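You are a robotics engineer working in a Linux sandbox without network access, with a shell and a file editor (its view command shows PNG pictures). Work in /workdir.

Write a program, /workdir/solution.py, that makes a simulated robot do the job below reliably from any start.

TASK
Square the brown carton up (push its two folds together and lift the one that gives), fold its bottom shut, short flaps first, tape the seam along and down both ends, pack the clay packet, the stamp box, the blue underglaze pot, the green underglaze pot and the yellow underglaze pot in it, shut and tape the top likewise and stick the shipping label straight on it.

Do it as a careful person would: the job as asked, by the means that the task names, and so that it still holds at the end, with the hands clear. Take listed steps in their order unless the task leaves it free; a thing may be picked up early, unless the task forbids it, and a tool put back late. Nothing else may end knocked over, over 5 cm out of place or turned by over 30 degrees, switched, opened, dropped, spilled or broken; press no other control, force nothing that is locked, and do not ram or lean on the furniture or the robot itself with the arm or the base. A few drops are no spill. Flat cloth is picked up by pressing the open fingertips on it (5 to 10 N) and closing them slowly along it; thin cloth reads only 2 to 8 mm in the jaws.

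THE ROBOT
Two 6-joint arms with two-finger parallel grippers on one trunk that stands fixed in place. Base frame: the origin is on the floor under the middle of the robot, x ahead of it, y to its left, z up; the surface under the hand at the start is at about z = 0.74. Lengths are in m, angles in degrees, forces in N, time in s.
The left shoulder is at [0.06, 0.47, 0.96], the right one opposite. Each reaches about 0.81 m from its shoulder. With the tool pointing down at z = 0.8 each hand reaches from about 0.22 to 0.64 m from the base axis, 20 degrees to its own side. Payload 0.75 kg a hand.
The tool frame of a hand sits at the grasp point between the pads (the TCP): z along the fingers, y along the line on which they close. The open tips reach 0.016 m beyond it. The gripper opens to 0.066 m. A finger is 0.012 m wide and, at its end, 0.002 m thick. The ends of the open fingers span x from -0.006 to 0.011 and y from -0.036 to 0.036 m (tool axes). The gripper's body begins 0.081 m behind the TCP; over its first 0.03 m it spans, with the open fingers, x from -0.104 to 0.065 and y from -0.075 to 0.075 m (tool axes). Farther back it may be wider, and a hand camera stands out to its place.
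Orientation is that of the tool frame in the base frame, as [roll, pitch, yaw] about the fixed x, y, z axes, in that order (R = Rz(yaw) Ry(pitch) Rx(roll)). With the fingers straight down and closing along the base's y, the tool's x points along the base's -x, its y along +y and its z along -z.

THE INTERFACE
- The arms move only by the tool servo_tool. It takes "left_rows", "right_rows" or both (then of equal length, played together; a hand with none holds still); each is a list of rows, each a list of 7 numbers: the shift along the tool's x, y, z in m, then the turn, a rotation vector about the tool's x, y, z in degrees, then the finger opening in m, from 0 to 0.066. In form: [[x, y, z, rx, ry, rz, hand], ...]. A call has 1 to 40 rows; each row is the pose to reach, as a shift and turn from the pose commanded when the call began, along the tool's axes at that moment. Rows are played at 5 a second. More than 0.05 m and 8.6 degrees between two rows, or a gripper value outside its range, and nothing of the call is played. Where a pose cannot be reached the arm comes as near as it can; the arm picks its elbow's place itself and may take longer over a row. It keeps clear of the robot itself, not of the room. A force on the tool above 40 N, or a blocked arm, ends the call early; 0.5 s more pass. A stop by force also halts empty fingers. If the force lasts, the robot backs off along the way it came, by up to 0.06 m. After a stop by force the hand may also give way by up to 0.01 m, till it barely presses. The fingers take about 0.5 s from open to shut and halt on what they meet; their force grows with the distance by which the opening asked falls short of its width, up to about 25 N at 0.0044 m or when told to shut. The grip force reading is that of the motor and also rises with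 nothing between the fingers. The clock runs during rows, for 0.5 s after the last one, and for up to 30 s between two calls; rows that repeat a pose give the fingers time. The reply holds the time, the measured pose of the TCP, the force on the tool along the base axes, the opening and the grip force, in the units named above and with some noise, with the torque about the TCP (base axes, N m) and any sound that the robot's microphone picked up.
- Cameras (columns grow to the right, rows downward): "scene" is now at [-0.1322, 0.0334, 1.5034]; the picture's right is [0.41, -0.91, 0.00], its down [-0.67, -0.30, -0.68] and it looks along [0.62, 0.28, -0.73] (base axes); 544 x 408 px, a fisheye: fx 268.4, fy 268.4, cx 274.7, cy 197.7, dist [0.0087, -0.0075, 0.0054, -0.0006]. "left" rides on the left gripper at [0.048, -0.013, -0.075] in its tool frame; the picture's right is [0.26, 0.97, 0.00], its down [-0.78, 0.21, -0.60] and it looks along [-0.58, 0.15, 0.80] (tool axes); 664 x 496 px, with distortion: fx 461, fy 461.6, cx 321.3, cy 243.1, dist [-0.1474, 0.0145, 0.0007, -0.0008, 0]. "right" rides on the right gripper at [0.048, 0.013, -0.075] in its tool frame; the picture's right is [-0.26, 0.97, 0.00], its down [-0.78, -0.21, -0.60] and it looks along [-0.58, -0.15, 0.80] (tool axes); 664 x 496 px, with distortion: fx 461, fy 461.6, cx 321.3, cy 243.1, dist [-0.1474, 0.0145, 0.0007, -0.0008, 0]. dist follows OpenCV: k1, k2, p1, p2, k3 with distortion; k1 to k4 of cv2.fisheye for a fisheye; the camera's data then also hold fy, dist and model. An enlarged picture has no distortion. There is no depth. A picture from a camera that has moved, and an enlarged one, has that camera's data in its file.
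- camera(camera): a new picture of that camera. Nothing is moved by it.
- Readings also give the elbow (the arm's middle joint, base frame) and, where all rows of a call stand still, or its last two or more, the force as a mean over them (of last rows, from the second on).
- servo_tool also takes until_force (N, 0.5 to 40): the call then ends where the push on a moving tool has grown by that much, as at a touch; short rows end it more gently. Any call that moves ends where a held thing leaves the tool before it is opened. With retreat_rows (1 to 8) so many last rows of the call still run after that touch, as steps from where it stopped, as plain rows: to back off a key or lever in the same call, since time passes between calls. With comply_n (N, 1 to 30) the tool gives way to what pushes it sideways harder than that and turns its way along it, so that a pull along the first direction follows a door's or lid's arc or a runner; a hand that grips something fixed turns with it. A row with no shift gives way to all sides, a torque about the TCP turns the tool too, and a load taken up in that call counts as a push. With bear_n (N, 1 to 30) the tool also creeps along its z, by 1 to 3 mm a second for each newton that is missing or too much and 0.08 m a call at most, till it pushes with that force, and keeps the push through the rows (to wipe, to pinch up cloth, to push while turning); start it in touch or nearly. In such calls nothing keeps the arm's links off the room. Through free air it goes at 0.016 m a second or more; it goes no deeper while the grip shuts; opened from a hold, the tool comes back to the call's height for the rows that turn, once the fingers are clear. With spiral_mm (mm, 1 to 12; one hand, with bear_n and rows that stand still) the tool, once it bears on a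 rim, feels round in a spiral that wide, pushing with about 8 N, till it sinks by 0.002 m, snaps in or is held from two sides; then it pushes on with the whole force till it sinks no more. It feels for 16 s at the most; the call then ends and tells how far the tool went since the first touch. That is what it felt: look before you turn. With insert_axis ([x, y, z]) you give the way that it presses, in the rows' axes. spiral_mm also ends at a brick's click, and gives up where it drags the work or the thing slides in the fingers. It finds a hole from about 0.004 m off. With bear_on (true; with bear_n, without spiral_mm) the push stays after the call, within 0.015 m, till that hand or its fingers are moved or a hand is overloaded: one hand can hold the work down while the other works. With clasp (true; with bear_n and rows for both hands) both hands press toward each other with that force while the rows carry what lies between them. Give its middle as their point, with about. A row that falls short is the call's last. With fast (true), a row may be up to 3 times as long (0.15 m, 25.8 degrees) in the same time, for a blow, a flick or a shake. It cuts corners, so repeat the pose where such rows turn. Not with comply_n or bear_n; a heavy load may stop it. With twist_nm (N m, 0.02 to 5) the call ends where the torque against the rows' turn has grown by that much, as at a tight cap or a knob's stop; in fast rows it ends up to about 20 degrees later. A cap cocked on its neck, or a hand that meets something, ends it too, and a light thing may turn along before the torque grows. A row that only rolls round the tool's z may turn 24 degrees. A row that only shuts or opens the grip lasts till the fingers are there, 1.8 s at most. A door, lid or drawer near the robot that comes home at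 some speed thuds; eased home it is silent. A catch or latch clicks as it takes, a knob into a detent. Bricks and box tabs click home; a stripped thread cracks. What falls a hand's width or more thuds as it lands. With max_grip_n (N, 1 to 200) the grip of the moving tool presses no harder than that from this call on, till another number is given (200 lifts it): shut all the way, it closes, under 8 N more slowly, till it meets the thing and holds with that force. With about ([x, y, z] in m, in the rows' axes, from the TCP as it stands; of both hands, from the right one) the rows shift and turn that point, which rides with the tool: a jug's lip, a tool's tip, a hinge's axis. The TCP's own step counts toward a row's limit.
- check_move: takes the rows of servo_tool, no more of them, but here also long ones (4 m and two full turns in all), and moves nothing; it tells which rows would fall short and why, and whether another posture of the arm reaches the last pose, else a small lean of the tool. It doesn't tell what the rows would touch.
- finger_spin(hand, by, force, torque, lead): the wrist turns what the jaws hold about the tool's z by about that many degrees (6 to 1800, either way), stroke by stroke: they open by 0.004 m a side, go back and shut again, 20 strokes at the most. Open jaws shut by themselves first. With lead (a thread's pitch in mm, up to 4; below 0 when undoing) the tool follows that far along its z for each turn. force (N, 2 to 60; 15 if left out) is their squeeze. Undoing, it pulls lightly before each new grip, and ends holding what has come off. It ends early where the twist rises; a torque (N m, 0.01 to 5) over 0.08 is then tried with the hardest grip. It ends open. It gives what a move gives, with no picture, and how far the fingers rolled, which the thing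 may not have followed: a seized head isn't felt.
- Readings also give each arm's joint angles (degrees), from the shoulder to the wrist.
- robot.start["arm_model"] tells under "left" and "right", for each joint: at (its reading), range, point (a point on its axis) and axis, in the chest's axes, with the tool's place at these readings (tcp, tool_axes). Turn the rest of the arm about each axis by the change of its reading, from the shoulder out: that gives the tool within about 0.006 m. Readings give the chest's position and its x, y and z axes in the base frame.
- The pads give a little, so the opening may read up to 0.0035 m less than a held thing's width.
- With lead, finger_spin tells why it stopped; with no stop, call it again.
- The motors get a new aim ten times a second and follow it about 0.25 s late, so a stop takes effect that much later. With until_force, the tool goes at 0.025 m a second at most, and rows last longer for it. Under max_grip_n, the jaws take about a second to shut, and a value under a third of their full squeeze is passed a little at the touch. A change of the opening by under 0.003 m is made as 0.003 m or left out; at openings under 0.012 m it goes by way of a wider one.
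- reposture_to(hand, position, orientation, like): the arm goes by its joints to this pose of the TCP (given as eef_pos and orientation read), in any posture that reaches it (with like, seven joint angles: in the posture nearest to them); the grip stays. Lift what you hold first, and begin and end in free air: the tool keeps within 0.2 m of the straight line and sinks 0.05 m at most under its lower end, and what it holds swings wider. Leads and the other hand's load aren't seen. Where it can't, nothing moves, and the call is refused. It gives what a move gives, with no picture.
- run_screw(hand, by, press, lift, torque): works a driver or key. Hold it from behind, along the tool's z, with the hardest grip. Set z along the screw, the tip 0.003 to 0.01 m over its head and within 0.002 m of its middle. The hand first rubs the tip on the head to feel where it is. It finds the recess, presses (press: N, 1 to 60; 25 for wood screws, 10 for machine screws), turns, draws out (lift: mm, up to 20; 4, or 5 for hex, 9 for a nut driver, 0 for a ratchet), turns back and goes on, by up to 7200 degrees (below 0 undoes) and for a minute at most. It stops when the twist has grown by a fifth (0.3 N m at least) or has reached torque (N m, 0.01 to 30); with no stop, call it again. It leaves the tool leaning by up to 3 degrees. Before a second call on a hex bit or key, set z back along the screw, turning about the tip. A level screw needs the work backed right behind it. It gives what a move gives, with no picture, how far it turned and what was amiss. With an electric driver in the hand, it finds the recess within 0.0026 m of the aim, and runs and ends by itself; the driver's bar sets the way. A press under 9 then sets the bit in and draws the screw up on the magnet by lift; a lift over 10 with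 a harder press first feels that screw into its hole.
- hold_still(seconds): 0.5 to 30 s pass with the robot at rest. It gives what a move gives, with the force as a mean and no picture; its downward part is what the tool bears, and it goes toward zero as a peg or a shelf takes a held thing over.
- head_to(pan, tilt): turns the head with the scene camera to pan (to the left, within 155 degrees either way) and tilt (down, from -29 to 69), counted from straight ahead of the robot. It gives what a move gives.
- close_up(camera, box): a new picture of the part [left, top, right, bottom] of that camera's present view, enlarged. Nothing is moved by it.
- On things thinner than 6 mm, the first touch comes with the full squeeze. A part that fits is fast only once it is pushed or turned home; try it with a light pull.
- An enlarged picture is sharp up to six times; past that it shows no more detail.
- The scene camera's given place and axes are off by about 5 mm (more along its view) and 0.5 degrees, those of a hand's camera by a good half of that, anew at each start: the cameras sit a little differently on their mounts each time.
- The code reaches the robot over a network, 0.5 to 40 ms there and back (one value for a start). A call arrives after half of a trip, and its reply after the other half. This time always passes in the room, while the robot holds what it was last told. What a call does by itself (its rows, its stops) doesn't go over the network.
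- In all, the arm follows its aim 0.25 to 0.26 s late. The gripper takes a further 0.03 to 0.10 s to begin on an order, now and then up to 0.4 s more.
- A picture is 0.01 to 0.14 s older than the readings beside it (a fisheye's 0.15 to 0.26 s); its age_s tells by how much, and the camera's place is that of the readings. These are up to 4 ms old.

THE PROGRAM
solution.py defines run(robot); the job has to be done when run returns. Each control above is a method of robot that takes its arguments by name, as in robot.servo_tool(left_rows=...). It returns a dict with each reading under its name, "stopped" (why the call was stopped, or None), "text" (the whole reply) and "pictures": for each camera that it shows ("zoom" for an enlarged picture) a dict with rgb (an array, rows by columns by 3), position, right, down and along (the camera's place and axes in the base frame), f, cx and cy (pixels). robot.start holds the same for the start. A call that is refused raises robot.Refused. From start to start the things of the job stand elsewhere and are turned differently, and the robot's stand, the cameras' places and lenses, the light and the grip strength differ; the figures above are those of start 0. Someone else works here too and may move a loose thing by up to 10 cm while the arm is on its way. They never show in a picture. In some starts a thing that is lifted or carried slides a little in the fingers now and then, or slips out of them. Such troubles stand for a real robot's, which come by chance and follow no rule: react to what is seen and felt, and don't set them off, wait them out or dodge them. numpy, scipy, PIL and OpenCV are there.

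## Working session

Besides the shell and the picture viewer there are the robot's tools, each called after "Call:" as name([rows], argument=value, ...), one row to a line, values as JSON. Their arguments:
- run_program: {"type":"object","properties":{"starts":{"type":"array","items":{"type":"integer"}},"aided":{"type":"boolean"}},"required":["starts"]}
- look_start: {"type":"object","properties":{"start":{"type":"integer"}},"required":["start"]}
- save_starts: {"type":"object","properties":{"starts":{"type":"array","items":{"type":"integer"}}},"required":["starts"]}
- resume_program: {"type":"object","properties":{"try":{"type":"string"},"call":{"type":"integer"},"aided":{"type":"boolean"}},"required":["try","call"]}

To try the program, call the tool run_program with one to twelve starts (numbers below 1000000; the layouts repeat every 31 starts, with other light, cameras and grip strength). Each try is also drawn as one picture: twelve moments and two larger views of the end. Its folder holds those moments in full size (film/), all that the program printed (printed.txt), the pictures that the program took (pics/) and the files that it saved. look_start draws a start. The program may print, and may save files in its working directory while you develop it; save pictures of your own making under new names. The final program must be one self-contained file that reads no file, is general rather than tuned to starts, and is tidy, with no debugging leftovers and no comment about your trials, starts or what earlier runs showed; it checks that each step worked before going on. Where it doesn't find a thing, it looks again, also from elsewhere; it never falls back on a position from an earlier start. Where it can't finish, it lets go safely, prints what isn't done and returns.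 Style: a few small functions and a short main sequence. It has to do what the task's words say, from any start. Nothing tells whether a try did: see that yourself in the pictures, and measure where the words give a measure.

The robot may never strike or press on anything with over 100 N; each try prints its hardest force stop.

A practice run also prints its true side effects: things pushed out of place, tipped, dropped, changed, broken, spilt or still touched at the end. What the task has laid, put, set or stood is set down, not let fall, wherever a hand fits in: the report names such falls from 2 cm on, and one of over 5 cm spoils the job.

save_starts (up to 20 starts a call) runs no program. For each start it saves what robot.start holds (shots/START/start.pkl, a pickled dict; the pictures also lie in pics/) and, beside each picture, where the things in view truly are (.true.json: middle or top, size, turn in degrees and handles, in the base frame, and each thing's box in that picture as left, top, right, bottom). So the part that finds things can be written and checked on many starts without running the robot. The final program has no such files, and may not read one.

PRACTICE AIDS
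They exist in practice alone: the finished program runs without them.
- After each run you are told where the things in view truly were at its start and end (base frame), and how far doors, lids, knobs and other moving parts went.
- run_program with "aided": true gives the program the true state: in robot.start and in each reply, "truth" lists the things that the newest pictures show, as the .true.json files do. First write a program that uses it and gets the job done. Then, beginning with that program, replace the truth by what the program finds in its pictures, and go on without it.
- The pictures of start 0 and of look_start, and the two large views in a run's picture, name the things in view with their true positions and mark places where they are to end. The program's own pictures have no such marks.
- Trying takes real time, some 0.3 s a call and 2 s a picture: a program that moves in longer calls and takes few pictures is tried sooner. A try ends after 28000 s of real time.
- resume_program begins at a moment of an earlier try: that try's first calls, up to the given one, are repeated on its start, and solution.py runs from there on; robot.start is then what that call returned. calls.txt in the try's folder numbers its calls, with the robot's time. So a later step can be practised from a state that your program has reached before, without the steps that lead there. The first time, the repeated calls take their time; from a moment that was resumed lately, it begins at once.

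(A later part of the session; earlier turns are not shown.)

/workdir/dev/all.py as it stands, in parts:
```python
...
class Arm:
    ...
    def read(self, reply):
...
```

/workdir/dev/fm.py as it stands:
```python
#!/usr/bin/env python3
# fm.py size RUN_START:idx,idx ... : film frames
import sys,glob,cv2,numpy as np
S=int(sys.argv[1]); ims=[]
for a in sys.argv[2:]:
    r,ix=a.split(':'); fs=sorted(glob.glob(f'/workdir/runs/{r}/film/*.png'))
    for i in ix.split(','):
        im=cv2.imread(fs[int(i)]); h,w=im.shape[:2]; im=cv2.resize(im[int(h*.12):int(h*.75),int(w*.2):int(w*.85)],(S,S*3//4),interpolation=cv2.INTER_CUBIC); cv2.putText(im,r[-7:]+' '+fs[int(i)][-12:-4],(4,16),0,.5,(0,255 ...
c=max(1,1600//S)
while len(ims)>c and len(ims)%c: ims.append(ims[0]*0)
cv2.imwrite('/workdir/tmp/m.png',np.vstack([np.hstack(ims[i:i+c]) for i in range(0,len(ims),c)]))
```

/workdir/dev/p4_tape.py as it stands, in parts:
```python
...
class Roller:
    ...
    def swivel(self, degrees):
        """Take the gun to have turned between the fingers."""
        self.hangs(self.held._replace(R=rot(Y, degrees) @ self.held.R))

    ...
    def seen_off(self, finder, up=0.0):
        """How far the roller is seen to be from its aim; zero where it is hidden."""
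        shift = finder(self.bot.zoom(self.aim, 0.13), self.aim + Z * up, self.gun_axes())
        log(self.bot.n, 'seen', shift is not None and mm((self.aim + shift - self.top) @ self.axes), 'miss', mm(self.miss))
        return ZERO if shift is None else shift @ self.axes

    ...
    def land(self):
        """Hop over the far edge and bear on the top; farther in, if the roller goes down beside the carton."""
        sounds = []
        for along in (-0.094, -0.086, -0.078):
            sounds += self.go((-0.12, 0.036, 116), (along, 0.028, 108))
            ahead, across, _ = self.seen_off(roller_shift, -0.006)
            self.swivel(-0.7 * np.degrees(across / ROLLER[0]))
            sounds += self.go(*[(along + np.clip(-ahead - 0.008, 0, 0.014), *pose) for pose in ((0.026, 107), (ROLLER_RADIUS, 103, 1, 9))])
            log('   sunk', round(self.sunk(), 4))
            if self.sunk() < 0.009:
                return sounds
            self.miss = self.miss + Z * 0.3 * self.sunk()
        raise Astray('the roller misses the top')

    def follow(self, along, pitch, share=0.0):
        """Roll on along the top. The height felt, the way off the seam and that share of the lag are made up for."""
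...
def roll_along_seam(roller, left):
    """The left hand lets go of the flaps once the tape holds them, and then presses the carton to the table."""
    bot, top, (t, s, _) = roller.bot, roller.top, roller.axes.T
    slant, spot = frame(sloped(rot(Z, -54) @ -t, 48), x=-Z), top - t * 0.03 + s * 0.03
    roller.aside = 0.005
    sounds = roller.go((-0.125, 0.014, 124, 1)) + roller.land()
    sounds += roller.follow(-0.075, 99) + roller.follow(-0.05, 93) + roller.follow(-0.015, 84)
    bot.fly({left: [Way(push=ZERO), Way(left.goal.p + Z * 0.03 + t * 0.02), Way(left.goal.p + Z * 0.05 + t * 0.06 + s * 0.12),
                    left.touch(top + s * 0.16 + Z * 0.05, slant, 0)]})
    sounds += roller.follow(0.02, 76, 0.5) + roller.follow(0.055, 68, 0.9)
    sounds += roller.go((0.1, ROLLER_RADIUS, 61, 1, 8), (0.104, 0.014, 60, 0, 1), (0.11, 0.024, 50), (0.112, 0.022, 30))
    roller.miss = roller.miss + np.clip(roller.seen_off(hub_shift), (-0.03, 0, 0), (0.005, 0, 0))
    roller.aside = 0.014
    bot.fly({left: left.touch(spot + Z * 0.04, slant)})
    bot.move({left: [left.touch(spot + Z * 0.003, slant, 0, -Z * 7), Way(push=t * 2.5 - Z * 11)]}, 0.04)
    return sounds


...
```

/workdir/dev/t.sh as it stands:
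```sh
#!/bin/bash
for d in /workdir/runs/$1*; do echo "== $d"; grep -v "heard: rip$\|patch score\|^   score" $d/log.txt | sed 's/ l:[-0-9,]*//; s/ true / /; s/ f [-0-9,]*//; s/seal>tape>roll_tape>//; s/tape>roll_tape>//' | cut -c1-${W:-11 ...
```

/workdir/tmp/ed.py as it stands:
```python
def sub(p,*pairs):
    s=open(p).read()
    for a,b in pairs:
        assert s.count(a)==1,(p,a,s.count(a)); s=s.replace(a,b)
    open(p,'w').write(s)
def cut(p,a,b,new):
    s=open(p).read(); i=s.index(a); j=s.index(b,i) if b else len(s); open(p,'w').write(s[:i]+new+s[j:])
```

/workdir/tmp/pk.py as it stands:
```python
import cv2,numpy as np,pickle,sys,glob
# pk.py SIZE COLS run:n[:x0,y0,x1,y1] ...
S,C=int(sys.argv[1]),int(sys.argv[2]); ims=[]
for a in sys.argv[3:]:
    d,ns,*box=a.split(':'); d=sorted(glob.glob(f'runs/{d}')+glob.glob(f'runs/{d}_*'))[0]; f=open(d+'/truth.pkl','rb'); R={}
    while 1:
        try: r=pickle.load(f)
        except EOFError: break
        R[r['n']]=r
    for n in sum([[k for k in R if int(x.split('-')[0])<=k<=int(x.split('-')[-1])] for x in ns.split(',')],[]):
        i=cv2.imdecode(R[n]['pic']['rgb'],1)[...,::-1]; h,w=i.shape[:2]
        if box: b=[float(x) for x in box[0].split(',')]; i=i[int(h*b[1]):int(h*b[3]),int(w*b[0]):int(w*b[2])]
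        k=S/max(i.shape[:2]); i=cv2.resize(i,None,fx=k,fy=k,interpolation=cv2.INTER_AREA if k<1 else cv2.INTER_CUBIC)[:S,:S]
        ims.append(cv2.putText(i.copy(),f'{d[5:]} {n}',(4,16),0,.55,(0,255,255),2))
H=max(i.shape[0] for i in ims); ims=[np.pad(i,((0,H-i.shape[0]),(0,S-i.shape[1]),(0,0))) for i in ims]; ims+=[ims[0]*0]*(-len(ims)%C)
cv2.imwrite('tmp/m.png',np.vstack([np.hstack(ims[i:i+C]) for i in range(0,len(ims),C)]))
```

```bash
cd /workdir; W=70 dev/t.sh 120; cat dev/p2_flat.py dev/p2_moves.py
```

```text
== /workdir/runs/120_start21
   gun 451,-652,769 -7 0,0,0 0|   gun score 0.68 -12,-20,6|580 seen -116,-29,52 held 6,0,-12 -3,4,0
-155,40 115 pv 6 0 -160,5,37 be 115 ln 2|-150,-42 134 pv 7 0 -154,9,-44 be 134 ln 3|-126,-42 134 pv 6 0 -127,9,-49 be 135 ln 2
-125,-32 134,9 pv 7 -7 -124,16,-43 be 129 ln 2|-125,8 130,8 pv 7 -8 -124,12,-7 be 125 ln 1|-125,14 124,1 pv 7 -4 -129,19,-2 be 121 ln 3
-120,36 116 pv 9 -2 -123,22,23 be 115 ln 4|-94,28 108 pv 9 -1 -97,22,16 be 108 ln 4|590 seen -90,14,28 miss 0,0,0
-94,26 107 pv 10 0 -93,19,14 be 108 ln 4|-94,12 103,1,9 pv 9 3 -94,20,13 be 107 ln 5|   sunk -0.006
-75,12 99,1,9 pv 8 4 -69,18,13 be 104 ln 4|594 seen -70,19,12 miss 0,0,0|-50,12 93,1,9 pv 10 5 -40,14,13 be 98 ln 3
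596 seen -41,13,12 miss 0,0,-4|   ! 597 roll_along_seam>follow>go heard: snap, rip, rip|-15,12 84,1,9 pv 8 3 -8,0,11 be 87 ln -1
598 seen -10,0,12 miss 0,0,-7|20,12 76,1,9 pv 6 0 16,0,12 be 76 ln -1|601 seen 14,-2,12 miss 0,0,-11
55,12 68,1,9 pv 5 -2 43,-2,12 be 65 ln -1|603 seen 42,-4,12 miss -3,0,-14|   ! 604 roll_along_seam>go heard: rip, rip
100,12 61,1,8 pv 3 -3 99,0,10 be 57 ln -1|104,14 60,0,1 pv 4 -2 99,-1,11 be 57 ln 0|110,24 50 pv 4 -1 108,-1,17 be 49 ln 3
112,22 30 pv 4 -1 100,1,18 be 28 ln 8|608 seen 97,6,22 miss -15,0,-17|109,20 29 pv 3 -2 112,11,18 be 27 ln 8
109,12 28,0,4 pv 4 -2 126,12,3 be 27 ln 9|124,12 26,0,4 pv 3 -1 132,9,-8 be 26 ln 7|132,-12 24 pv 4 -1 134,15,-16 be 23 ln 8
127,-14 23 pv 3 -2 128,14,-14 be 22 ln 8|126,-18 23,-6 pv 0 3 127,2,-28 be 24 ln 4|126,-50 23,-6 pv -2 4 125,-4,-57 be 26 ln 3
   ! 618 roll_down_near_end>go heard: snap, rip, snap|126,-47 45,-6 pv -2 5 126,-10,-59 be 47 ln -2|126,-47 60,-4 pv -1 6 141,-6,-56 be 64 ln -6
170,-40 60 pv 7 1 189,20,-51 be 61 ln 3|170,70 75 pv 8 2 200,24,56 be 76 ln 3|   strip False
   back 4,3,0 0|False|635 box 381,-107,851 139 skew 1 err 0,0 -1,-2 97,84,90,95 bt=90 rt=94
   shows 2,2,14,19,25,27,28,25,21,16 16,16,15,16||


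# ---------------------------------------------------------------- the lying carton

def together(steps):
    return {arm: [step[arm] for step in steps] for arm in steps[0]}


def on_flat(flat, spot):
    return level(flat.p + rot(Z, flat.yaw) @ spot, FLAT.points[0, 2])


def slide_flat(bot, flat, goal, spots):
    """Press the fingertips on {arm: spot of the carton} and slide it to goal."""
    shift, turn = goal.p - flat.p, goal.yaw - flat.yaw

    def way(arm, share, force, rise):
        at, midway = (on_flat(Place(flat.p + (shift + np.clip(shift / 2, -0.008, 0.008)) * k, flat.yaw + turn * k), spots[arm]) for k in (share, 0.5))
        R = rot(Z, turn * (share - 0.5)) @ frame(-Z, x=level(arm.shoulder - midway))
        return arm.touch(at + Z * rise, R, 0.04 / len(spots), -Z * force)

    def ways(share, force, rise=0.0):
        return {arm: way(arm, share, force, rise) for arm in spots}

    bot.swing(ways(0, 0, 0.14))
    bot.fly(ways(0, 0, 0.025))
    bot.move(together([ways(share, 8) for share in np.linspace(0, 1, 9)]), 0.07)
    bot.fly(together([ways(1, 0), ways(1, 0, 0.14)]))


def pressing_spots(bench, goal):
    """A spot at each end of the flat carton; where that is too far, its middle for the right hand."""
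    def effort(arm, spot):
        points = [on_flat(at, spot) for at in (bench.flat, goal)]
        return max(norm((p - arm.shoulder)[:2]) + (p[0] < bench.near + 0.02) for p in points)

    spots = {arm: min((vec(-x * arm.sign, y, 0) for x, y in product((0.14, 0.1), (-0.08, 0, 0.08))), key=partial(effort, arm))
             for arm in bench.bot.arms}
    return spots if max(effort(*choice) for choice in spots.items()) < 0.67 else {bench.bot.right: ZERO}


def bring_flat_in(bot, bench):
    """Slide the flat carton to where both hands reach its folds, clear of the feeder and the tape gun."""
    x = max(bench.near + 0.035, np.clip(bench.label.p[0] - 0.225, 0.33, max(0.38, bench.near + 0.07)))
    hub, handle = (bench.gun.p + rot(Z, bench.gun.yaw) @ part for part in (HUB, HANDLE))
    goal = Place(vec(x, max(-0.13, hub[1] + 0.34, handle[1] + 0.29), TABLE), -90)
    for _ in range(5):
        bot.rest(*bot.arms)
        flat = bench.see_flat()
        log(bot.n, 'flat', mm(flat.p - goal.p), round(flat.yaw))
        if abs(flat.p - goal.p)[0] < 0.01 and abs(flat.p - goal.p)[1] < 0.025 and abs(flat.yaw - goal.yaw) < 7:
            return
        slide_flat(bot, flat, goal, pressing_spots(bench, goal))
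    raise Failure('the flat carton cannot be slid into place')


class Folds:
    """The poses of both hands on the lying carton: the left one stops the left fold, the right one takes the right fold round."""

    def __init__(self, bot, tube):
        self.left, self.right, self.u = bot.left, bot.right, heading(tube.yaw)
        self.stop, self.foot = tube.p - self.u * 0.113 + Z * 0.002, tube.p + self.u * LENGTH / 2 + Z * BOARD

    def wall(self, angle, radius=WIDTH):
        return (self.u * cos(angle) + Z * sin(angle)) * radius

    def side_by_side(self, angle, push):
        R = frame(sloped(-self.u, 54), x=-Z)
        return at_tip(self.foot + self.wall(angle) + R @ X * 0.006, R, 0.05, push)

    def astride(self, angle, push):
        """The fold in the jaws, which open as it does."""
        slope, opening = np.interp(angle, (84, 100, 135), (42, 56, 68)), np.interp(angle, (42, 60, 88, 100), (0.03, 0.04, 0.056, OPEN))
        R, steep = frame(sloped(-self.u, slope), x=np.cross(self.u, Z)), max(angle, slope)
        depth = opening * cos(slope) / sin(steep) - BOARD / np.tan(np.radians(steep / 2))
        tip = self.foot + self.wall(angle) - self.wall(steep, depth) + self.wall(steep - 90, BOARD)
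        return at_tip(tip, R, opening, push, across=-opening / 2 * np.sign(R[2, 1]))

    def ways(self, hold, angle, force=0, down=0, out=0, up=0):
        along = unit(self.u * LENGTH + self.wall(angle))
        R = frame(sloped(self.u, np.interp(angle, (11, 43, 85), (65, 58, 43))), x=np.cross(self.u, Z))
        ways = {self.left: at_tip(self.stop, R, 0, self.u * force - Z * min(3, max(down, force / 6))), self.right: hold(angle, -along * force - Z * down)}
        return {arm: way._replace(p=way.p - self.u * out * arm.sign + Z * up) for arm, way in ways.items()}

    def felt(self, direction):
        """Take over from the hands where the flat carton's folds are in that direction."""
        missed = [direction * ((arm.p - way.p) @ direction) for arm, way in self.ways(self.side_by_side, 2).items()]
        self.stop, self.foot = self.stop + missed[0], self.foot + missed[1]


def lift_fold(bot, folds):
    """Push the folds together, with the fingertips on the table, and lift the right one."""
    ways = partial(folds.ways, folds.side_by_side)
    bot.swing(ways(2, out=0.03, up=0.12))
    bot.fly(ways(2, out=0.025, up=0.025), 0.1)
    bot.move(ways(2, 0, 3, out=0.025, up=-0.002), 0.04)
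    folds.felt(Z)
    bot.move(ways(2, 7, 2), 0.04)
    folds.felt(folds.u)
    bot.move(ways(2, 18, 2), 0.04)
    bot.move(together([ways(*pose) for pose in ((7, 18), (13, 16), (25, 11), (45, 7), (62, 5), (82, 4))]), 0.05)
    bot.call('hold_still', seconds=2)
    bot.fly(together([ways(60, out=0.04, up=0.01), ways(60, out=0.07, up=0.13)]), 0.1)


def overfold(bot, folds, start, seconds):
    """Take the lifted fold and press the carton over as far as it goes, so that it springs back to square."""
    left, right = bot.arms
    ways = partial(folds.ways, folds.astride)

    def wide(pose):
        return {left: pose[left], right: pose[right]._replace(grip=OPEN)}

    bot.swing(wide(ways(start, out=0.04, up=0.13)))
    bot.fly(wide(ways(start, out=0.035, up=0.02)), 0.1)
    bot.move(together([{left: ways(start, out=0.015)[left], right: wide(ways(start))[right]}] + [ways(start, force) for force in (0, 1, 2, 3)]), 0.04)
    bot.move(together([ways(angle, 4, np.interp(angle, (84, 96), (0, 7))) for angle in (*np.linspace(start, 60, 4), 70, 80, 88, 96)]), 0.05)
    bot.angles()
    bot.move({left: ways(96, out=0.05)[left], right: folds.astride(99, -folds.u * 2 - Z * 9)}, 0.08)
    bot.move({left: ways(96, out=0.15, up=0.1)[left], right: [folds.astride(angle, -folds.u * 2 - Z * down) for angle, down in ((101, 8), (110, 5), (122, 3), (135, 3))]}, 0.08)
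    bot.move({right: Way(push=-Z * 14)})
    bot.call('hold_still', seconds=seconds)
    bot.move({right: [folds.astride(angle, -Z * down) for angle, down in ((133, 3), (120, 2), (108, 2), (98, 1))]
              + [wide(ways(98, out=0.02 + gap, up=gap))[right] for gap in (0.015, 0.08)]}, 0.07)


def open_carton(bot, bench):
    """Lift the fold, and fold the carton over till it stays square by itself."""
    for _ in range(8):
        if not bench.tube or bench.tube.angle < 18:
            bring_flat_in(bot, bench)
            bench.tube = Tube(bench.flat.p - heading(bench.flat.yaw) * (WIDTH / 2 + 0.01), bench.flat.yaw, 33)
            lift_fold(bot, Folds(bot, bench.tube))
            bench.see_tube(vec(0.003, 0.008, 2, 1.5))
        else:
            overfold(bot, Folds(bot, bench.tube), bench.tube.angle, 5)
            bench.tube = bench.tube._replace(p=bench.tube.p + heading(bench.tube.yaw) * 0.01, angle=91)
            if bench.see_tube(vec(0.005, 0.008, 2, 3)).angle > 82:
                return
    raise Failure('the carton does not open')


def stand_up(bot, bench):
    """Pinch the upper bottom flap, draw the carton nearer and tip it over its far end, so that it stands bottom up."""
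    right, tube, depth = bot.right, bench.tube, WIDTH + 0.005
    ahead, across = heading(tube.yaw + 90), heading(tube.yaw)

    def way(edge, tilt, slope, grip=0, out=ZERO):
        hinge = edge - sloped(ahead, tilt) * 0.187 + sloped(ahead, tilt - 90) * depth
        return Way(hinge - sloped(ahead, slope) * 0.05 + out, frame(sloped(ahead, slope), x=across), grip)

    start = tube.p + ahead * 0.131 + across * WIDTH * cos(tube.angle)
    end = start - ahead * (start[0] + depth / 2 - bench.station(0).top[0] - 0.01)
    before = way(start, 0, 25, OPEN, -sloped(ahead, 25) * 0.06 - Z * 0.035)
    bot.swing({right: before._replace(p=before.p + Z * 0.1)})
    bot.fly({right: before}, 0.1)
    bot.move({right: [way(start, 0, 25, grip, -Z * down) for grip, down in ((OPEN, 0.018), (0.04, 0.01), (0.02, 0), (0, 0), (0, 0), (0, 0), (0, 0))]}, 0.05)
    clear_of_plate = start - ahead * max(0, start[0] - PLATE[0, 0] - 0.26)
    bot.move({right: [way(start, 15, 40), way(clear_of_plate, 28, 52), way(end, 30, 53)]})
    bot.angles()
    bot.move({right: [way(end, tilt, slope, 0, -Z * down) for tilt, slope, down in
                      ((37, 55, 0.007), (45, 57, 0.009), (60, 59, 0.009), (75, 60, 0.006), (90, 60, 0))]})
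    bot.move({right: [Way(grip=0.04), Way()]})
    bot.fly({right: right.touch(right.goal.p - right.goal.R @ Z * 0.07, right.goal.R)})
    bench.box = box_at(level(end + ahead * depth / 2, BOTTOM_UP), tube.yaw + 180)


# ---------------------------------------------------------------- moving the upright carton

# The clasp: its turn from the seam, and how far the fingertips are from the carton's middle and below its top.
SLANT, CLASP_REACH, CLASP_DEPTH = 34.7, 0.107, 0.066


def along_short_flaps(bot, box, angle, radius, opening, lift=0):
    """Each hand along a short flap that leans outward by angle, the flap between its jaws."""
    ways = {}
    for arm in bot.arms:
        along = Z * cos(angle) + np.cross(Z, box.s) * arm.sign * sin(angle)
        R = frame(-along, x=-box.s)
        ways[arm] = arm.touch(box.top - Z * 0.004 + box.t * arm.sign * LENGTH / 2 + along * radius + R @ Z * TIP, R, opening, Z * lift)
    return ways


def only(arms, ways):
    return {arm: ways[arm] for arm in arms}


def pinch_short_flaps(bot, arms, box, angle):
    bot.swing(only(arms, along_short_flaps(bot, box, angle, 0.14, OPEN)))
    bot.fly(only(arms, along_short_flaps(bot, box, angle, 0.055, OPEN)), 0.1)
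    bot.move({arm: [Way(grip=grip) for grip in (0.045, 0.03, 0.02, 0.012, 0, 0, 0)] for arm in arms})


def bend_short_flaps(bot, box, start, end):
    bot.move(together([along_short_flaps(bot, box, angle, 0.055, 0) for angle in np.linspace(start, end, 6)]), 0.06)


def carry(bot, box, goal, angle, lift=0.5):
    """Move the carton, and shear it, by its pinched short flaps."""
    turns = [wrap(azimuth(b) - azimuth(a)) for a, b in zip(box[1:3], goal[1:3])]
    path = [Box(box.top + (goal.top - box.top) * k + Z * 0.003, rot(Z, turns[0] * k) @ box.t, rot(Z, turns[1] * k) @ box.s) for k in np.linspace(0, 1, 7)]
    bot.move(together([along_short_flaps(bot, at, angle, 0.055, 0, lift) for at in path] + [along_short_flaps(bot, goal, angle, 0.055, 0)]), 0.06)


def let_go_of_short_flaps(bot, arms, box, angle):
    bot.move(only(arms, together([along_short_flaps(bot, box, angle, radius, opening)
                                  for radius, opening in ((0.055, 0.02), (0.055, 0.04), (0.055, 0.06), (0.14, 0.06))])), 0.1)


def skew(box):
    """By how much the short walls are turned from square."""
    return wrap(azimuth(box.s) - azimuth(box.t) + 90)


def near_to(box, goal, slack=1):
    return max(norm(box.top - goal.top) / 0.02, abs(wrap(azimuth(box.t) - azimuth(goal.t))) / 4, abs(skew(box)) / 6.5) < slack


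def bring_to(bot, bench, goal, long, short=0):
    """Stand the open carton at goal."""
    for _ in range(4):
        if near_to(bench.see_box(long, short), goal):
            return
        pinch_short_flaps(bot, bot.arms, bench.box, -short)
        carry(bot, bench.box, goal, -short, 0.5 if bench.goods else 2)
        let_go_of_short_flaps(bot, bot.arms, goal, -short)
        bench.box = goal
    raise Failure('the carton cannot be moved into place')


def clasp(bot, centre, direction, roll, force=0, gap=0.0, tilt=6):
    """The open jaws astride two opposite corners; at roll 0 the cameras are up, at -180 down."""
    ways = {}
    for arm in bot.arms:
        out = heading(direction) * arm.sign
        R = rot(np.cross(out, Z), tilt) @ rot(heading(direction), roll) @ frame(-out, x=Z)
        ways[arm] = at_tip(centre + out * (CLASP_REACH + gap), R, OPEN, -out * force, across=-0.006)
    return ways


def take_by_corners(bot, bench, force):
    for _ in range(3):
        box = bench.see_box(bench.box.flaps[::2], 90)
        centre, direction = box.top - Z * CLASP_DEPTH, azimuth(box.t) - SLANT
        bot.swing(clasp(bot, centre + Z * 0.08, direction, 12, 0, 0.075))
        bot.fly(clasp(bot, centre, direction, 12, 0, 0.055))
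        bot.move(together([clasp(bot, centre, direction, 12, 0, 0.012), clasp(bot, centre, direction, 12, force)]), 0.04)
        log('   clasp', round(norm(bot.left.tip() - bot.right.tip()) - 2 * CLASP_REACH, 3), *bot.arms); bot.angles()
        if norm(bot.left.tip() - bot.right.tip()) < 2 * CLASP_REACH + 0.018:
            return centre, direction
        unclasp(bot, centre, direction, 12)
    raise Failure('the carton cannot be clasped')


def unclasp(bot, centre, direction, roll):
    bot.fly(together([clasp(bot, centre + Z * up, direction, roll, 0, gap, tilt) for up, gap, tilt in ((0, 0, 6), (0.01, 0.055, 6), (0.12, 0.075, 30))]), 0.1)


def slide_to(bot, bench, goal):
    """Put the half-shut carton back by its corners if it has strayed from goal."""
    for _ in range(3):
        if near_to(bench.box, goal, 2):
            return
        start, first = take_by_corners(bot, bench, 3)
        end, last = goal.top - Z * CLASP_DEPTH, azimuth(goal.t) - SLANT
        bot.move(together([clasp(bot, start + (end - start) * k, first + (last - first) * k, 12, 3) for k in np.linspace(0, 1, 5)]), 0.05)
        unclasp(bot, end, last, 12)
        bench.box = goal._replace(flaps=bench.box.flaps)
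        bench.see_box(bench.box.flaps[::2], 92)
    raise Failure('the carton cannot be slid into place')


def turn_over(bot, bench):
    """Clasp the carton by two corners, lift it, roll it over and set it on its bottom."""
    centre, direction = take_by_corners(bot, bench, 8)
    air = vec(max(0.35, bench.near + 0.04), -0.04, 0.99)
    end = level(air, TABLE + CLASP_DEPTH + 0.008)
    bot.move(together([clasp(bot, *pose, 15) for pose in ((centre, direction, 12), (centre + Z * 0.04, direction, 12), (air, 100, 12), (air, 100, -78), (air, 100, -168), (end + Z * 0.03, 100, -168))]))
    log('   turned', *bot.arms); bot.angles()
    bot.move(clasp(bot, end, 100, -168, 15), 0.04)
    log('   set', *bot.arms); bot.angles()
    unclasp(bot, end, 100, -168)
    bench.box = box_at(level(air, TOP_UP), 70)
```

```bash
cd /workdir; python3 - <<'E'
exec(open('tmp/ed.py').read())
sub('dev/p4_tape.py',("    roller.aside = 0.005\n",""),
("    sounds += roller.follow(0.02, 76, 0.5)","    roller.aside = 0.003\n    sounds += roller.follow(0.02, 76, 0.5)"),
("roller.aside = 0.014","roller.aside = 0.009"),
("self.seen_off(roller_shift, -0.006)\n            self.swivel(-0.7 * np.degrees","self.seen_off(roller_shift, -0.009)\n            self.swivel(-0.9 * np.degrees"))
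E
sed -n '/## open/,$p' runs/112_start2/log.txt | cut -c1-220 | head -30; ls runs/112_start2/film; python3 dev/fm.py 480 112_start2:6,7,8,9,10,11
```

```text
## open 68
71 flat 113,-99,0 -82
78 flat 4,6,0 -85
89 tube 379,-26,740 -84,33 err 0,-1 0,0
   T bb=0 bt=0 bw=98 fb=0 lb=0 lt=0 lw=82 rb=0 ('397,-11,742', -84.0, 0) ('348,-17,818', -84.0, None)
   ! 96 open_carton>overfold stopped in row 4 (right hand): the force on the tool passed its limit at 40 N (the readings are from after the stop); the commanded pose is now the measured one
96 R p398,-25,900 e0,0,0 r0,0,0 f0,1,2 w66 q47,31,80,22,50,31 |
FAILURE the carton is not to be seen [('main', 2054), ('open_carton', 1028), ('see_tube', 2029), ('see_tube', 851), ('find', 329)]
00_0s.png
01_13s.png
02_24s.png
03_41s.png
04_59s.png
05_81s.png
06_92s.png
07_109s.png
08_137s.png
09_169s.png
10_191s.png
11_207s.png
```

View /workdir/tmp/m.png

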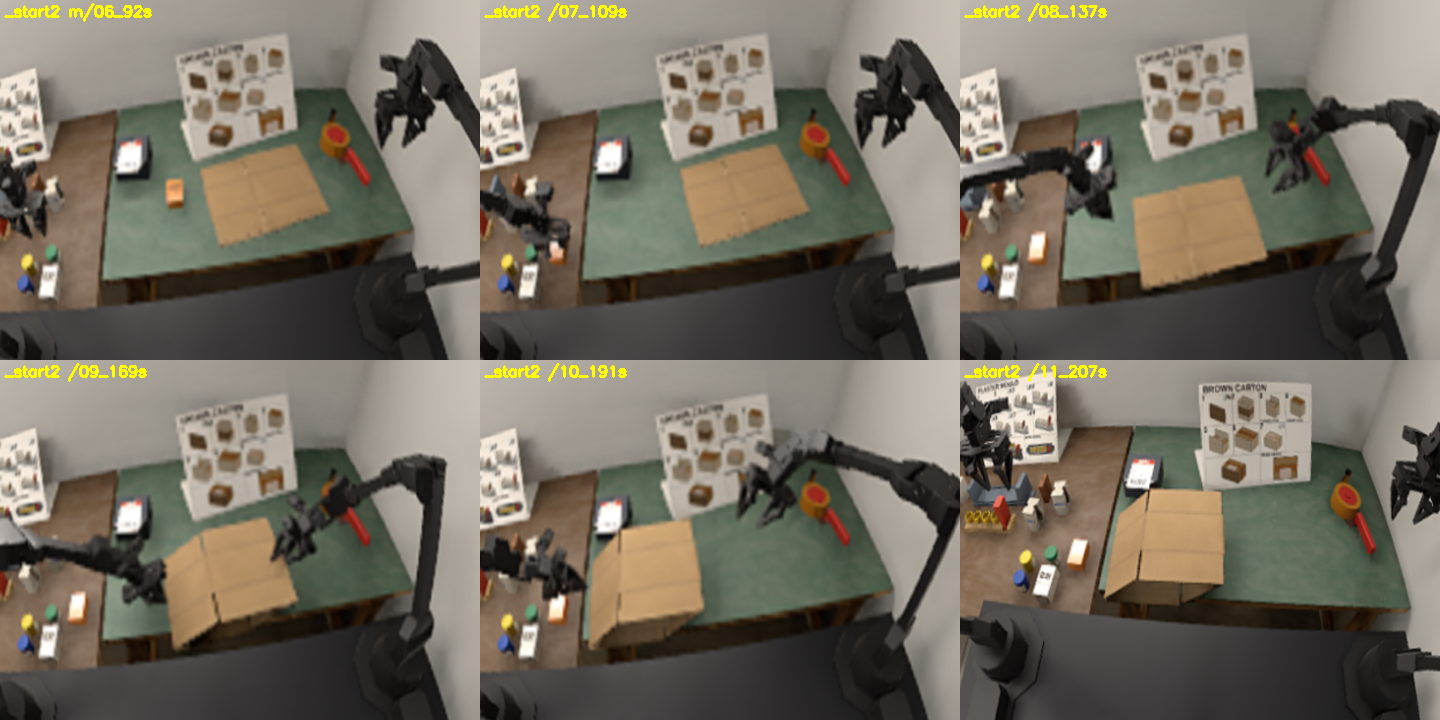

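```bash
cd /workdir; for d in runs/10[5-9]* runs/11[0-2]*; do echo "${d##*/} $(sed -n '/## open/,/## stand/p' $d/log.txt | grep "tube\|   T " | sed 's/[a-z][bt]=[-0-9]* //g; s/(.348.*//; s/ err.*//; s/^[0-9]* tube//; s/,74[02]//' | cut -c1-50 | tr -d '\n' | tr -s ' ')"; done | cut -c1-220
```

```text
105_start0  417,-32 -91,37 T bw=83 lw=97 ('416,-34', -91.0, 0) ('367,-33,8 416,-40 -90,91
105_start12 
105_start2  381,-34 -88,34 T bw=82 lw=98 ('390,-34', -89.0, 0) ('340,-35,8 387,-40 -88,92
105_start21  336,-16 -89,2 330,-46 -92,37 T bw=88 lw=92 ('331,-43', -90.0, 0) ('281,-44,8 329,-54 -90,92
105_start7  353,17 -87,33 T bw=82 lw=98 ('361,12,743', -87.0, 1) ('312,9, 360,-1 -87,91
106_start0  418,-35 -91,36 T bw=83 lw=97 ('418,-37', -90.0, 0) ('369,-38,8 417,-42 -90,91
106_start12 
106_start2 
106_start21  329,-18 -85,-1 333,-36 -89,30 T bw=89 lw=91 ('337,-33', -89.0, 0) ('287,-34,8 335,-45 -89,91
106_start7 
107_start2 
108_start2 
109_start10  327,-29 -92,38 T bw=82 lw=98 ('328,-35,743', -91.0, 1) ('279,- 329,-34 -91,92
109_start12  370,-82 -84,3 382,-71 -82,3 379,-36 -90,36 T bw=85 lw=95 ('380,-28,743', -90.0, 1) ('331,-FAILURE the carton is not to be seen [('main', 201
109_start2  380,-32 -89,37 T bw=85 lw=95 ('391,-30', -89.0, 0) ('341,-31,8 388,-39 -88,92
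109_start20  337,-40 -91,39 T bw=82 lw=98 ('342,-43,743', -91.0, 1) ('292,- 341,-45 -91,92
109_start7  352,22 -87,37 T bw=82 lw=98 ('357,16,743', -87.0, 1) ('307,12 356,4 -87,92
110_start12 
111_start12 
112_start12  372,-80 -85,3 374,-57 -84,36 T bw=87 lw=93 ('369,-55', -86.0, 1) ('319,-59,8 366,-53 -85,87
112_start2  379,-26 -84,33 T bw=98 lw=82 ('397,-11', -84.0, 0) FAILURE the carton is not to be seen [('main', 205
112_start20  334,-41 -91,39 T bw=82 lw=98 ('337,-43', -91.0, 0) ('288,-43,8 338,-49 -91,92
112_start21  332,-37 -88,37 T bw=88 lw=92 ('333,-35,743', -87.0, 0) ('284,- 334,-48 -88,92
112_start22  383,-40 -93,38 T bw=86 lw=94 ('385,-37,743', -93.0, 0) ('336,- 380,-35 -93,91
112_start5  342,-41 -88,42 T bw=78 lw=102 ('349,-50,744', -90.0, 1) ('300, 346,-55 -89,92
```

```bash
cd /workdir; cat dev/p3_flaps.py; sed -n '/## flare/,$p' runs/112_start12/log.txt | cut -c1-200 | head -30
```

```text
# ---------------------------------------------------------------- the flaps

# The angles at which the far and the near flap stand while the carton is packed.
LAID_OUT = (-62, -13)


def hook(arm, hinge, way, angle, radius, R, opening, force, gap):
    """The jaws astride a flap that is bent toward way by angle, the hind fingertip gap behind its middle."""
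    behind = Z * sin(angle) - way * cos(angle)
    ahead = R[:, 1] * np.sign(R[:, 1] @ way)
    tip = hinge + (Z * cos(angle) + way * sin(angle)) * radius + behind * gap
    return arm.touch(tip + ahead * opening / 2, R, opening, -behind * force)


def on_short_flaps(bot, box, angle, radius, slope, opening, force=0, gap=0.004):
    hinge = box.top - Z * 0.004 + box.s * 0.008
    return {arm: hook(arm, hinge + box.t * arm.sign * LENGTH / 2, -box.t * arm.sign, angle, radius,
                      rot(box.t, -6) @ frame(sloped(-box.t * arm.sign, slope), x=-box.s), opening, force, gap)
            for arm in bot.arms}


def astride_long_flap(arm, box, angle, radius, roll, opening, gap=0.0, force=0):
    """The left hand on the far flap or the right one on the near flap, which is bent outward by angle."""
    R = rot(np.cross(Z, box.s), roll * arm.sign) @ frame(sloped(-box.t * arm.sign, 73 - 7 * arm.sign), x=box.t * arm.sign)
    return hook(arm, box.top + box.s * arm.sign * WIDTH / 2 + box.t * 0.05, box.s * arm.sign, angle, radius, R, opening, force, gap)


def outside_long_flap(arm, box, angle, radius, force=0):
    """The left hand's shut fingers on the far flap; the right hand faces the near one, its fingers side by side."""
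    along, behind = (Z * cos(a) - box.s * arm.sign * sin(a) for a in (angle, angle - 90))
    if arm.sign > 0:
        R, opening = rot(np.cross(Z, box.s), np.interp(angle, (-10, 40), (25, 0))) @ frame(sloped(-box.t, 63), x=box.t), 0
    else:
        R, opening = frame(sloped(box.s, np.interp(angle, (-70, -15), (76, 56))), x=-Z), 0.06
    return arm.touch(box.top + box.t * 0.005 + box.s * arm.sign * WIDTH / 2 + along * radius + behind * 0.006, R, opening, -behind * force)


def bear(bot, ways, forces):
    """Go to ways(forces), adding to each hand's force for as long as its soft arm lags. The forces that it took."""
    for _ in range(4):
        goals = ways(*forces)
        bot.move(goals, 0.05)
        lags = np.array([(goals[arm].p - arm.p) @ unit(goals[arm].push) if arm in goals else 0 for arm in bot.arms])
        bot.snap(); bot.st(bot.bench.box, ii(forces) + ' ' + mm(lags))
        forces = np.clip(forces + np.clip(lags * 200, -3, 3), 1, 15)
        if lags.max() < 0.009:
            break
    return forces


def spread_long_flaps(bot, box):
    """Pinch both long flaps and bend them a little outward, so that the short ones pass between them."""
    def ways(*poses):
        return {arm: [astride_long_flap(arm, box, *pose) for pose in poses] for arm in bot.arms}

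    bot.swing({arm: astride_long_flap(arm, box, 0, 0.125, 0, 0.06, 0.03) for arm in bot.arms})
    bot.fly(ways((0, 0.042, 0, 0.06, 0.03)), 0.1)
    bot.move(ways(*[(0, 0.042, 0, opening, opening / 2) for opening in (0.04, 0.025, 0.012, 0, 0, 0)],
                  *[(angle, 0.042, angle, 0) for angle in (12, 24, 36, 36, 36)]), 0.06)
    bot.fly(ways((18, 0.042, 18, 0), (16, 0.042, 16, 0.03, 0.015), (16, 0.042, 16, 0.06, 0.03), (12, 0.125, 12, 0.06, 0.03)), 0.1)


def lay_far_flap_out(bot, box):
    """The right hand holds the carton by the root of the near flap, while the left one presses the far flap flat."""
    left, right = bot.arms
    far, near = (partial(astride_long_flap, arm, box) for arm in bot.arms)
    start, lean = -box.flaps[::2]

    def pressing(angle, force, _=0):
        backing = near(lean, 0.016, lean, 0)._replace(push=-box.s * force * cos(angle) - Z * 5)
        return {left: far(angle, 0.053, 0, 0.048, 0, force), right: backing}

    bot.swing({left: far(0, 0.125, 0, 0.06, 0.015), right: near(lean, 0.125, lean, 0.05, 0.025)})
    bot.fly({left: far(start, 0.053, 0, 0.06, 0.018), right: near(lean, 0.016, lean, 0.05, 0.025)}, 0.1)
    bot.move({left: far(start, 0.053, 0, 0.048, 0.004), right: [near(lean, 0.016, lean, opening, opening / 2) for opening in (0.03, 0.015, 0, 0, 0)]}, 0.06)
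    forces = vec(7, 0)
    for angle in (36, 54, 72, 88, 104):
        forces = bear(bot, partial(pressing, angle), forces)
    bot.call('hold_still', seconds=5)
    bot.move({left: [far(80, 0.054, 0, 0.05, 0.006, 3), far(52, 0.056, 0, 0.05, 0.018)], right: Way(push=ZERO)}, 0.1)
    bot.move({right: [near(lean, 0.016, lean, opening, opening / 2) for opening in (0.02, 0.05, 0.05)]})
    bot.fly({left: far(30, 0.125, 0, 0.05, 0.018), right: near(lean, 0.125, lean, 0.05, 0.025)}, 0.1)


def fold_short_flaps(bot, box):
    """Fold both short flaps far into the carton and hold them till they spring back no farther than level."""
    bot.swing(on_short_flaps(bot, box, 0, 0.125, 75, 0.06, gap=0.032))
    bot.fly(on_short_flaps(bot, box, 0, 0.052, 75, 0.06, gap=0.032))
    bot.move(together([on_short_flaps(bot, box, *pose) for pose in
                       ((0, 0.054, 72, 0.046, 0, 0.018), (0, 0.054, 70, 0.046, 1), (30, 0.054, 64, 0.046, 2), (55, 0.054, 60, 0.046, 2),
                        (75, 0.052, 60, 0.044, 2), (92, 0.046, 64, 0.02, 3), (120, 0.04, 76, 0.014, 3), (145, 0.038, 86, 0.014, 4), (170, 0.038, 94, 0.014, 6))]), 0.06)
    bot.call('hold_still', seconds=8)
    bot.angles(); bot.zoom(box.top, .25)
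    bot.move(together([on_short_flaps(bot, box, angle, radius, slope, 0.014, 0, 0.012) for angle, radius, slope in
                       ((140, 0.038, 86), (105, 0.035, 76), (40, 0.06, 72), (10, 0.125, 72))]))


def fold_long_flaps(bot, box):
    """Get under both long flaps from outside. The left hand backs the carton at the far flap's hinge while the near flap is shut."""
    left, right = bot.arms
    far, near = (partial(outside_long_flap, arm, box) for arm in bot.arms)
    under_far, under_near = np.minimum(box.flaps[::2], 0) - 25
    back = partial(far, -10, 0.02 if box.flaps[0] < 15 else -0.008)
    outside = {left: far(min(under_far, -60), 0.104), right: near(min(under_near, -60), 0.104)}
    bot.swing({arm: way._replace(p=level(way.p, box.top[2] + 0.125)) for arm, way in outside.items()})
    bot.fly(outside, 0.1)
    bot.move({left: [far(under_far, 0.06), far(-15, 0.056, 1), back(1)], right: [near(under_near, 0.06), near(-15, 0.057, 1)]}, 0.06)
    forces = vec(7, 6)
    for angle in (12, 38):
        forces = bear(bot, lambda backing, force: {left: back(backing), right: near(angle, 0.057, force)}, forces)
    bot.move({left: [back(forces[0] * 0.6), back(0), far(-15, 0.056)], right: [near(62, 0.053, 5), near(92, 0.046, 11)]}, 0.05)
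    forces = vec(6, 0)
    for angle in (10, 35, 60):
        forces = bear(bot, lambda force, _: {left: far(angle, 0.057, force)}, forces)
    bot.move({left: far(92, 0.052, 9)}, 0.05)
    bot.snap(); bot.st(box)
    bot.call('hold_still', seconds=6)
    bot.move({left: [far(75, 0.05), far(35, 0.055), far(0, 0.12)]})


def hold_long_flaps(bot, box):
    """The left hand comes down astride the seam and holds both flaps shut."""
    left = bot.left
    R = frame(sloped(-box.t, 56), x=box.t)
    ways = [hook(left, box.top + box.s * WIDTH / 2 + box.t * 0.08, -box.s, angle, radius, R, 0.048, force, gap)
            for angle, radius, force, gap in ((20, 0.11, 0, 0.01), (40, 0.056, 0, 0.01), (65, 0.052, 1, 0.004), (90, 0.051, 5, 0.004), (90, 0.051, 11, 0.004))]
    bot.fly({left: ways[0]})
    bot.fly({left: ways[1]}, 0.08)
    bot.move({left: ways[2:]}, 0.05)


def flare(bot, bench):
    """Take the open carton to where the left hand reaches into it, and bend its flaps out of the way."""
    goal = bench.packing_place()
    bring_to(bot, bench, goal, 0)
    spread_long_flaps(bot, bench.box)
    box = bench.see_box(-13, 0)
    for _ in range(3):
        lay_far_flap_out(bot, box)
        box = bench.see_box(LAID_OUT, 0)
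        if box.flaps[0] < -48:
            break
    else:
        raise Failure('the far flap does not stay open')
    pinch_short_flaps(bot, bot.arms, box, 0)
    carry(bot, box, goal, 0)
    bend_short_flaps(bot, goal, 0, 85)
    bot.call('hold_still', seconds=5)
    bend_short_flaps(bot, goal, 85, 50)
    let_go_of_short_flaps(bot, [bot.left], goal, 50)
    bench.box = goal


def bring_back(bot, bench):
    """Raise the short flaps again and take the full carton to the station."""
    box, goal = bench.see_box(LAID_OUT, -50), bench.station(TOP_UP)
    pinch_short_flaps(bot, bot.arms, box, 50)
    bend_short_flaps(bot, box, 50, 0)
    carry(bot, box, goal, 0, 2)
    let_go_of_short_flaps(bot, bot.arms, goal, 0)
    bench.box = goal
    bring_to(bot, bench, goal, LAID_OUT, -12)


def shut_short_flaps(bot, bench):
    for _ in range(3):
        fold_short_flaps(bot, bench.box)
        if min(bench.see_box(bench.box.flaps[::2], 92).flaps[1::2]) > 78:
            return
    raise Failure('the short flaps do not stay down')


def shut_long_flaps(bot, bench):
    """Fold the long flaps, which the left hand goes on holding."""
    right = bot.right
    for _ in range(4):
        if min(bench.box.flaps[::2]) > 70:
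            hold_long_flaps(bot, bench.box)
        else:
            fold_long_flaps(bot, bench.box)
            box = bench.see_box((55, 90), 90, free=())
            if box.flaps[0] > 25 and box.flaps[2] > 72 and (right.tip() - box.top) @ box.s > -0.055 and right.tip()[2] < box.top[2] + 0.025:
                hold_long_flaps(bot, box)
            bot.fly({right: [Way(push=ZERO), Way(right.goal.p + Z * 0.02), Way(right.goal.p - box.s * 0.12 + Z * 0.1)]})
        if bot.left.goal.push[2] < -5 and min(bench.see_box(90, 90, free=[right]).flaps[::2]) > 76:
            return
        bench.see_box(np.minimum(bench.box.flaps[::2], 50), 92)
    raise Failure('the long flaps do not shut')
## flare 272
   score 0.152 -1,0,2,-2
275 box 408,-40,851 65 skew 2 err 3,-1 0,0 -1,0,2,-2 
   score 0.155 -1,-2,3,-3
283 box 391,70,851 90 skew 2 err 3,1 0,0 -1,-2,3,-3 
   score 0.144 -13,-2,2,-3
290 box 399,69,851 90 skew 3 err 3,0 0,0 -13,-2,2,-3 bt=-9
7,0 15,-19 l:111,70,-25 L47,126,60 e-6,-7,17 R42,-75,-10 e-2,-4,-26 bb=90 bt=-63 fb=90 ft=-25 lb=90 lt=-1 lw=87
10,1 11,-22 l:112,73,-26 L51,129,58 e-3,-4,15 R42,-81,-13 e-8,-4,-29 bb=90 bt=-74 fb=90 ft=-22 lb=90 lt=-1 lw=87
12,1 -14,-51 l:118,85,-34 L75,150,42 e16,20,0 R47,-110,-25 e-37,1,-41 bb=90 bt=-93 fb=90 ft=-14 lb=90 lt=-1 lw=87
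9,1 -11,-50 l:119,87,-41 L87,161,30 e15,31,-1 R44,-102,-27 e-29,-1,-43 bb=90 bt=-108 fb=90 ft=-11 lb=90 lt=-1 lw=87
7,1 -1,-49 l:121,93,-46 L90,173,22 e19,34,6 R44,-96,-28 e-23,-2,-44 bb=90 bt=-119 fb=90 ft=-11 lb=90 lt=-1 lw=87
7,1 17,-42 l:120,94,-48 L91,175,19 e19,35,17 R45,-95,-26 e-23,-1,-41 bb=90 bt=-119 fb=90 ft=-10 lb=90 lt=-1 lw=87
10,1 16,-42 l:120,94,-48 L91,175,19 e19,36,17 R45,-95,-25 e-23,-1,-41 bb=90 bt=-119 fb=90 ft=-10 lb=90 lt=-1 lw=87
   ! 308 flare>lay_far_flap_out>bear stopped in row 1 (left hand): the force on the tool passed its limit at 40 N (the readings are from after the stop); the commanded pose is now the measured one
308 L p567,169,883 e0,0,0 r0,0,0 f-5,2,2 w53 q24,45,57,23,68,-70 | R p300,110,843 e0,0,0 r0,0,0 f3,9,4 w0 q66,54,48,6,62,-29 |
13,1 15,-41 l:120,94,-48 L93,174,18 e0,0,0 R47,-95,-23 e0,0,0 bb=90 bt=-119 fb=90 ft=-9 lb=90 lt=-1 lw=87
15,1 7,-16 l:120,97,-50 L100,184,10 e27,45,8 R49,-93,1 e-21,3,-14 bb=90 bt=-116 fb=90 ft=-4 lb=90 lt=-1 lw=87
15,1 18,2 l:119,97,-60 L111,188,-2 e31,56,11 R49,-84,9 e-12,3,-6 bb=90 bt=-119 fb=90 ft=-3 lb=90 lt=-1 lw=87
   ! 314 flare>lay_far_flap_out>bear stopped in row 1 (left hand): the arm was blocked (hand on something outside); the commanded pose is now the measured one
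314 L p580,189,862 e0,0,0 r0,0,0 f-3,1,2 w48 q22,47,58,23,66,-70 | R p311,114,877 e0,0,0 r0,0,0 f3,8,3 w0 q65,51,46,8,63,-28 |
15,1 18,3 l:118,97,-60 L113,187,-3 e0,0,0 R52,-84,11 e0,0,0 bb=90 bt=-119 fb=90 ft=-3 lb=90 lt=-1 lw=87
15,2 15,4 l:117,96,-61 L114,189,-6 e32,58,7 R49,-82,13 e-10,2,-2 bb=90 bt=-120 fb=90 ft=-7 lb=90 lt=-1 lw=87
   ! 318 flare>lay_far_flap_out>bear stopped in row 1 (left hand): the arm was blocked (hand on something outside); the commanded pose is now the measured one
318 L p580,191,859 e0,0,0 r0,0,0 f-5,2,2 w48 q21,47,58,22,66,-70 | R p312,114,879 e0,0,0 r0,0,0 f4,10,3 w0 q64,51,46,8,64,-28 |
15,3 14,4 l:117,96,-61 L115,187,-7 e0,0,0 R51,-84,13 e0,0,0 bb=90 bt=-120 fb=90 ft=-8 lb=90 lt=-1 lw=87
   score -0.088 -57,0,-11,1
   score -0.104 -33,11,8,-14
   score -0.084 -42,11,-3,-22
   score -0.085 -52,3,11,-13
```

```bash
cd /workdir; ls runs/112_start12/film | tr '\n' ' '; python3 tmp/pk.py 420 4 112_start12:272-330
```

```text
00_0s.png 01_40s.png 02_100s.png 03_174s.png 04_281s.png 05_380s.png 06_478s.png 07_591s.png 08_630s.png 09_635s.png 10_642s.png 11_676s.png 
```

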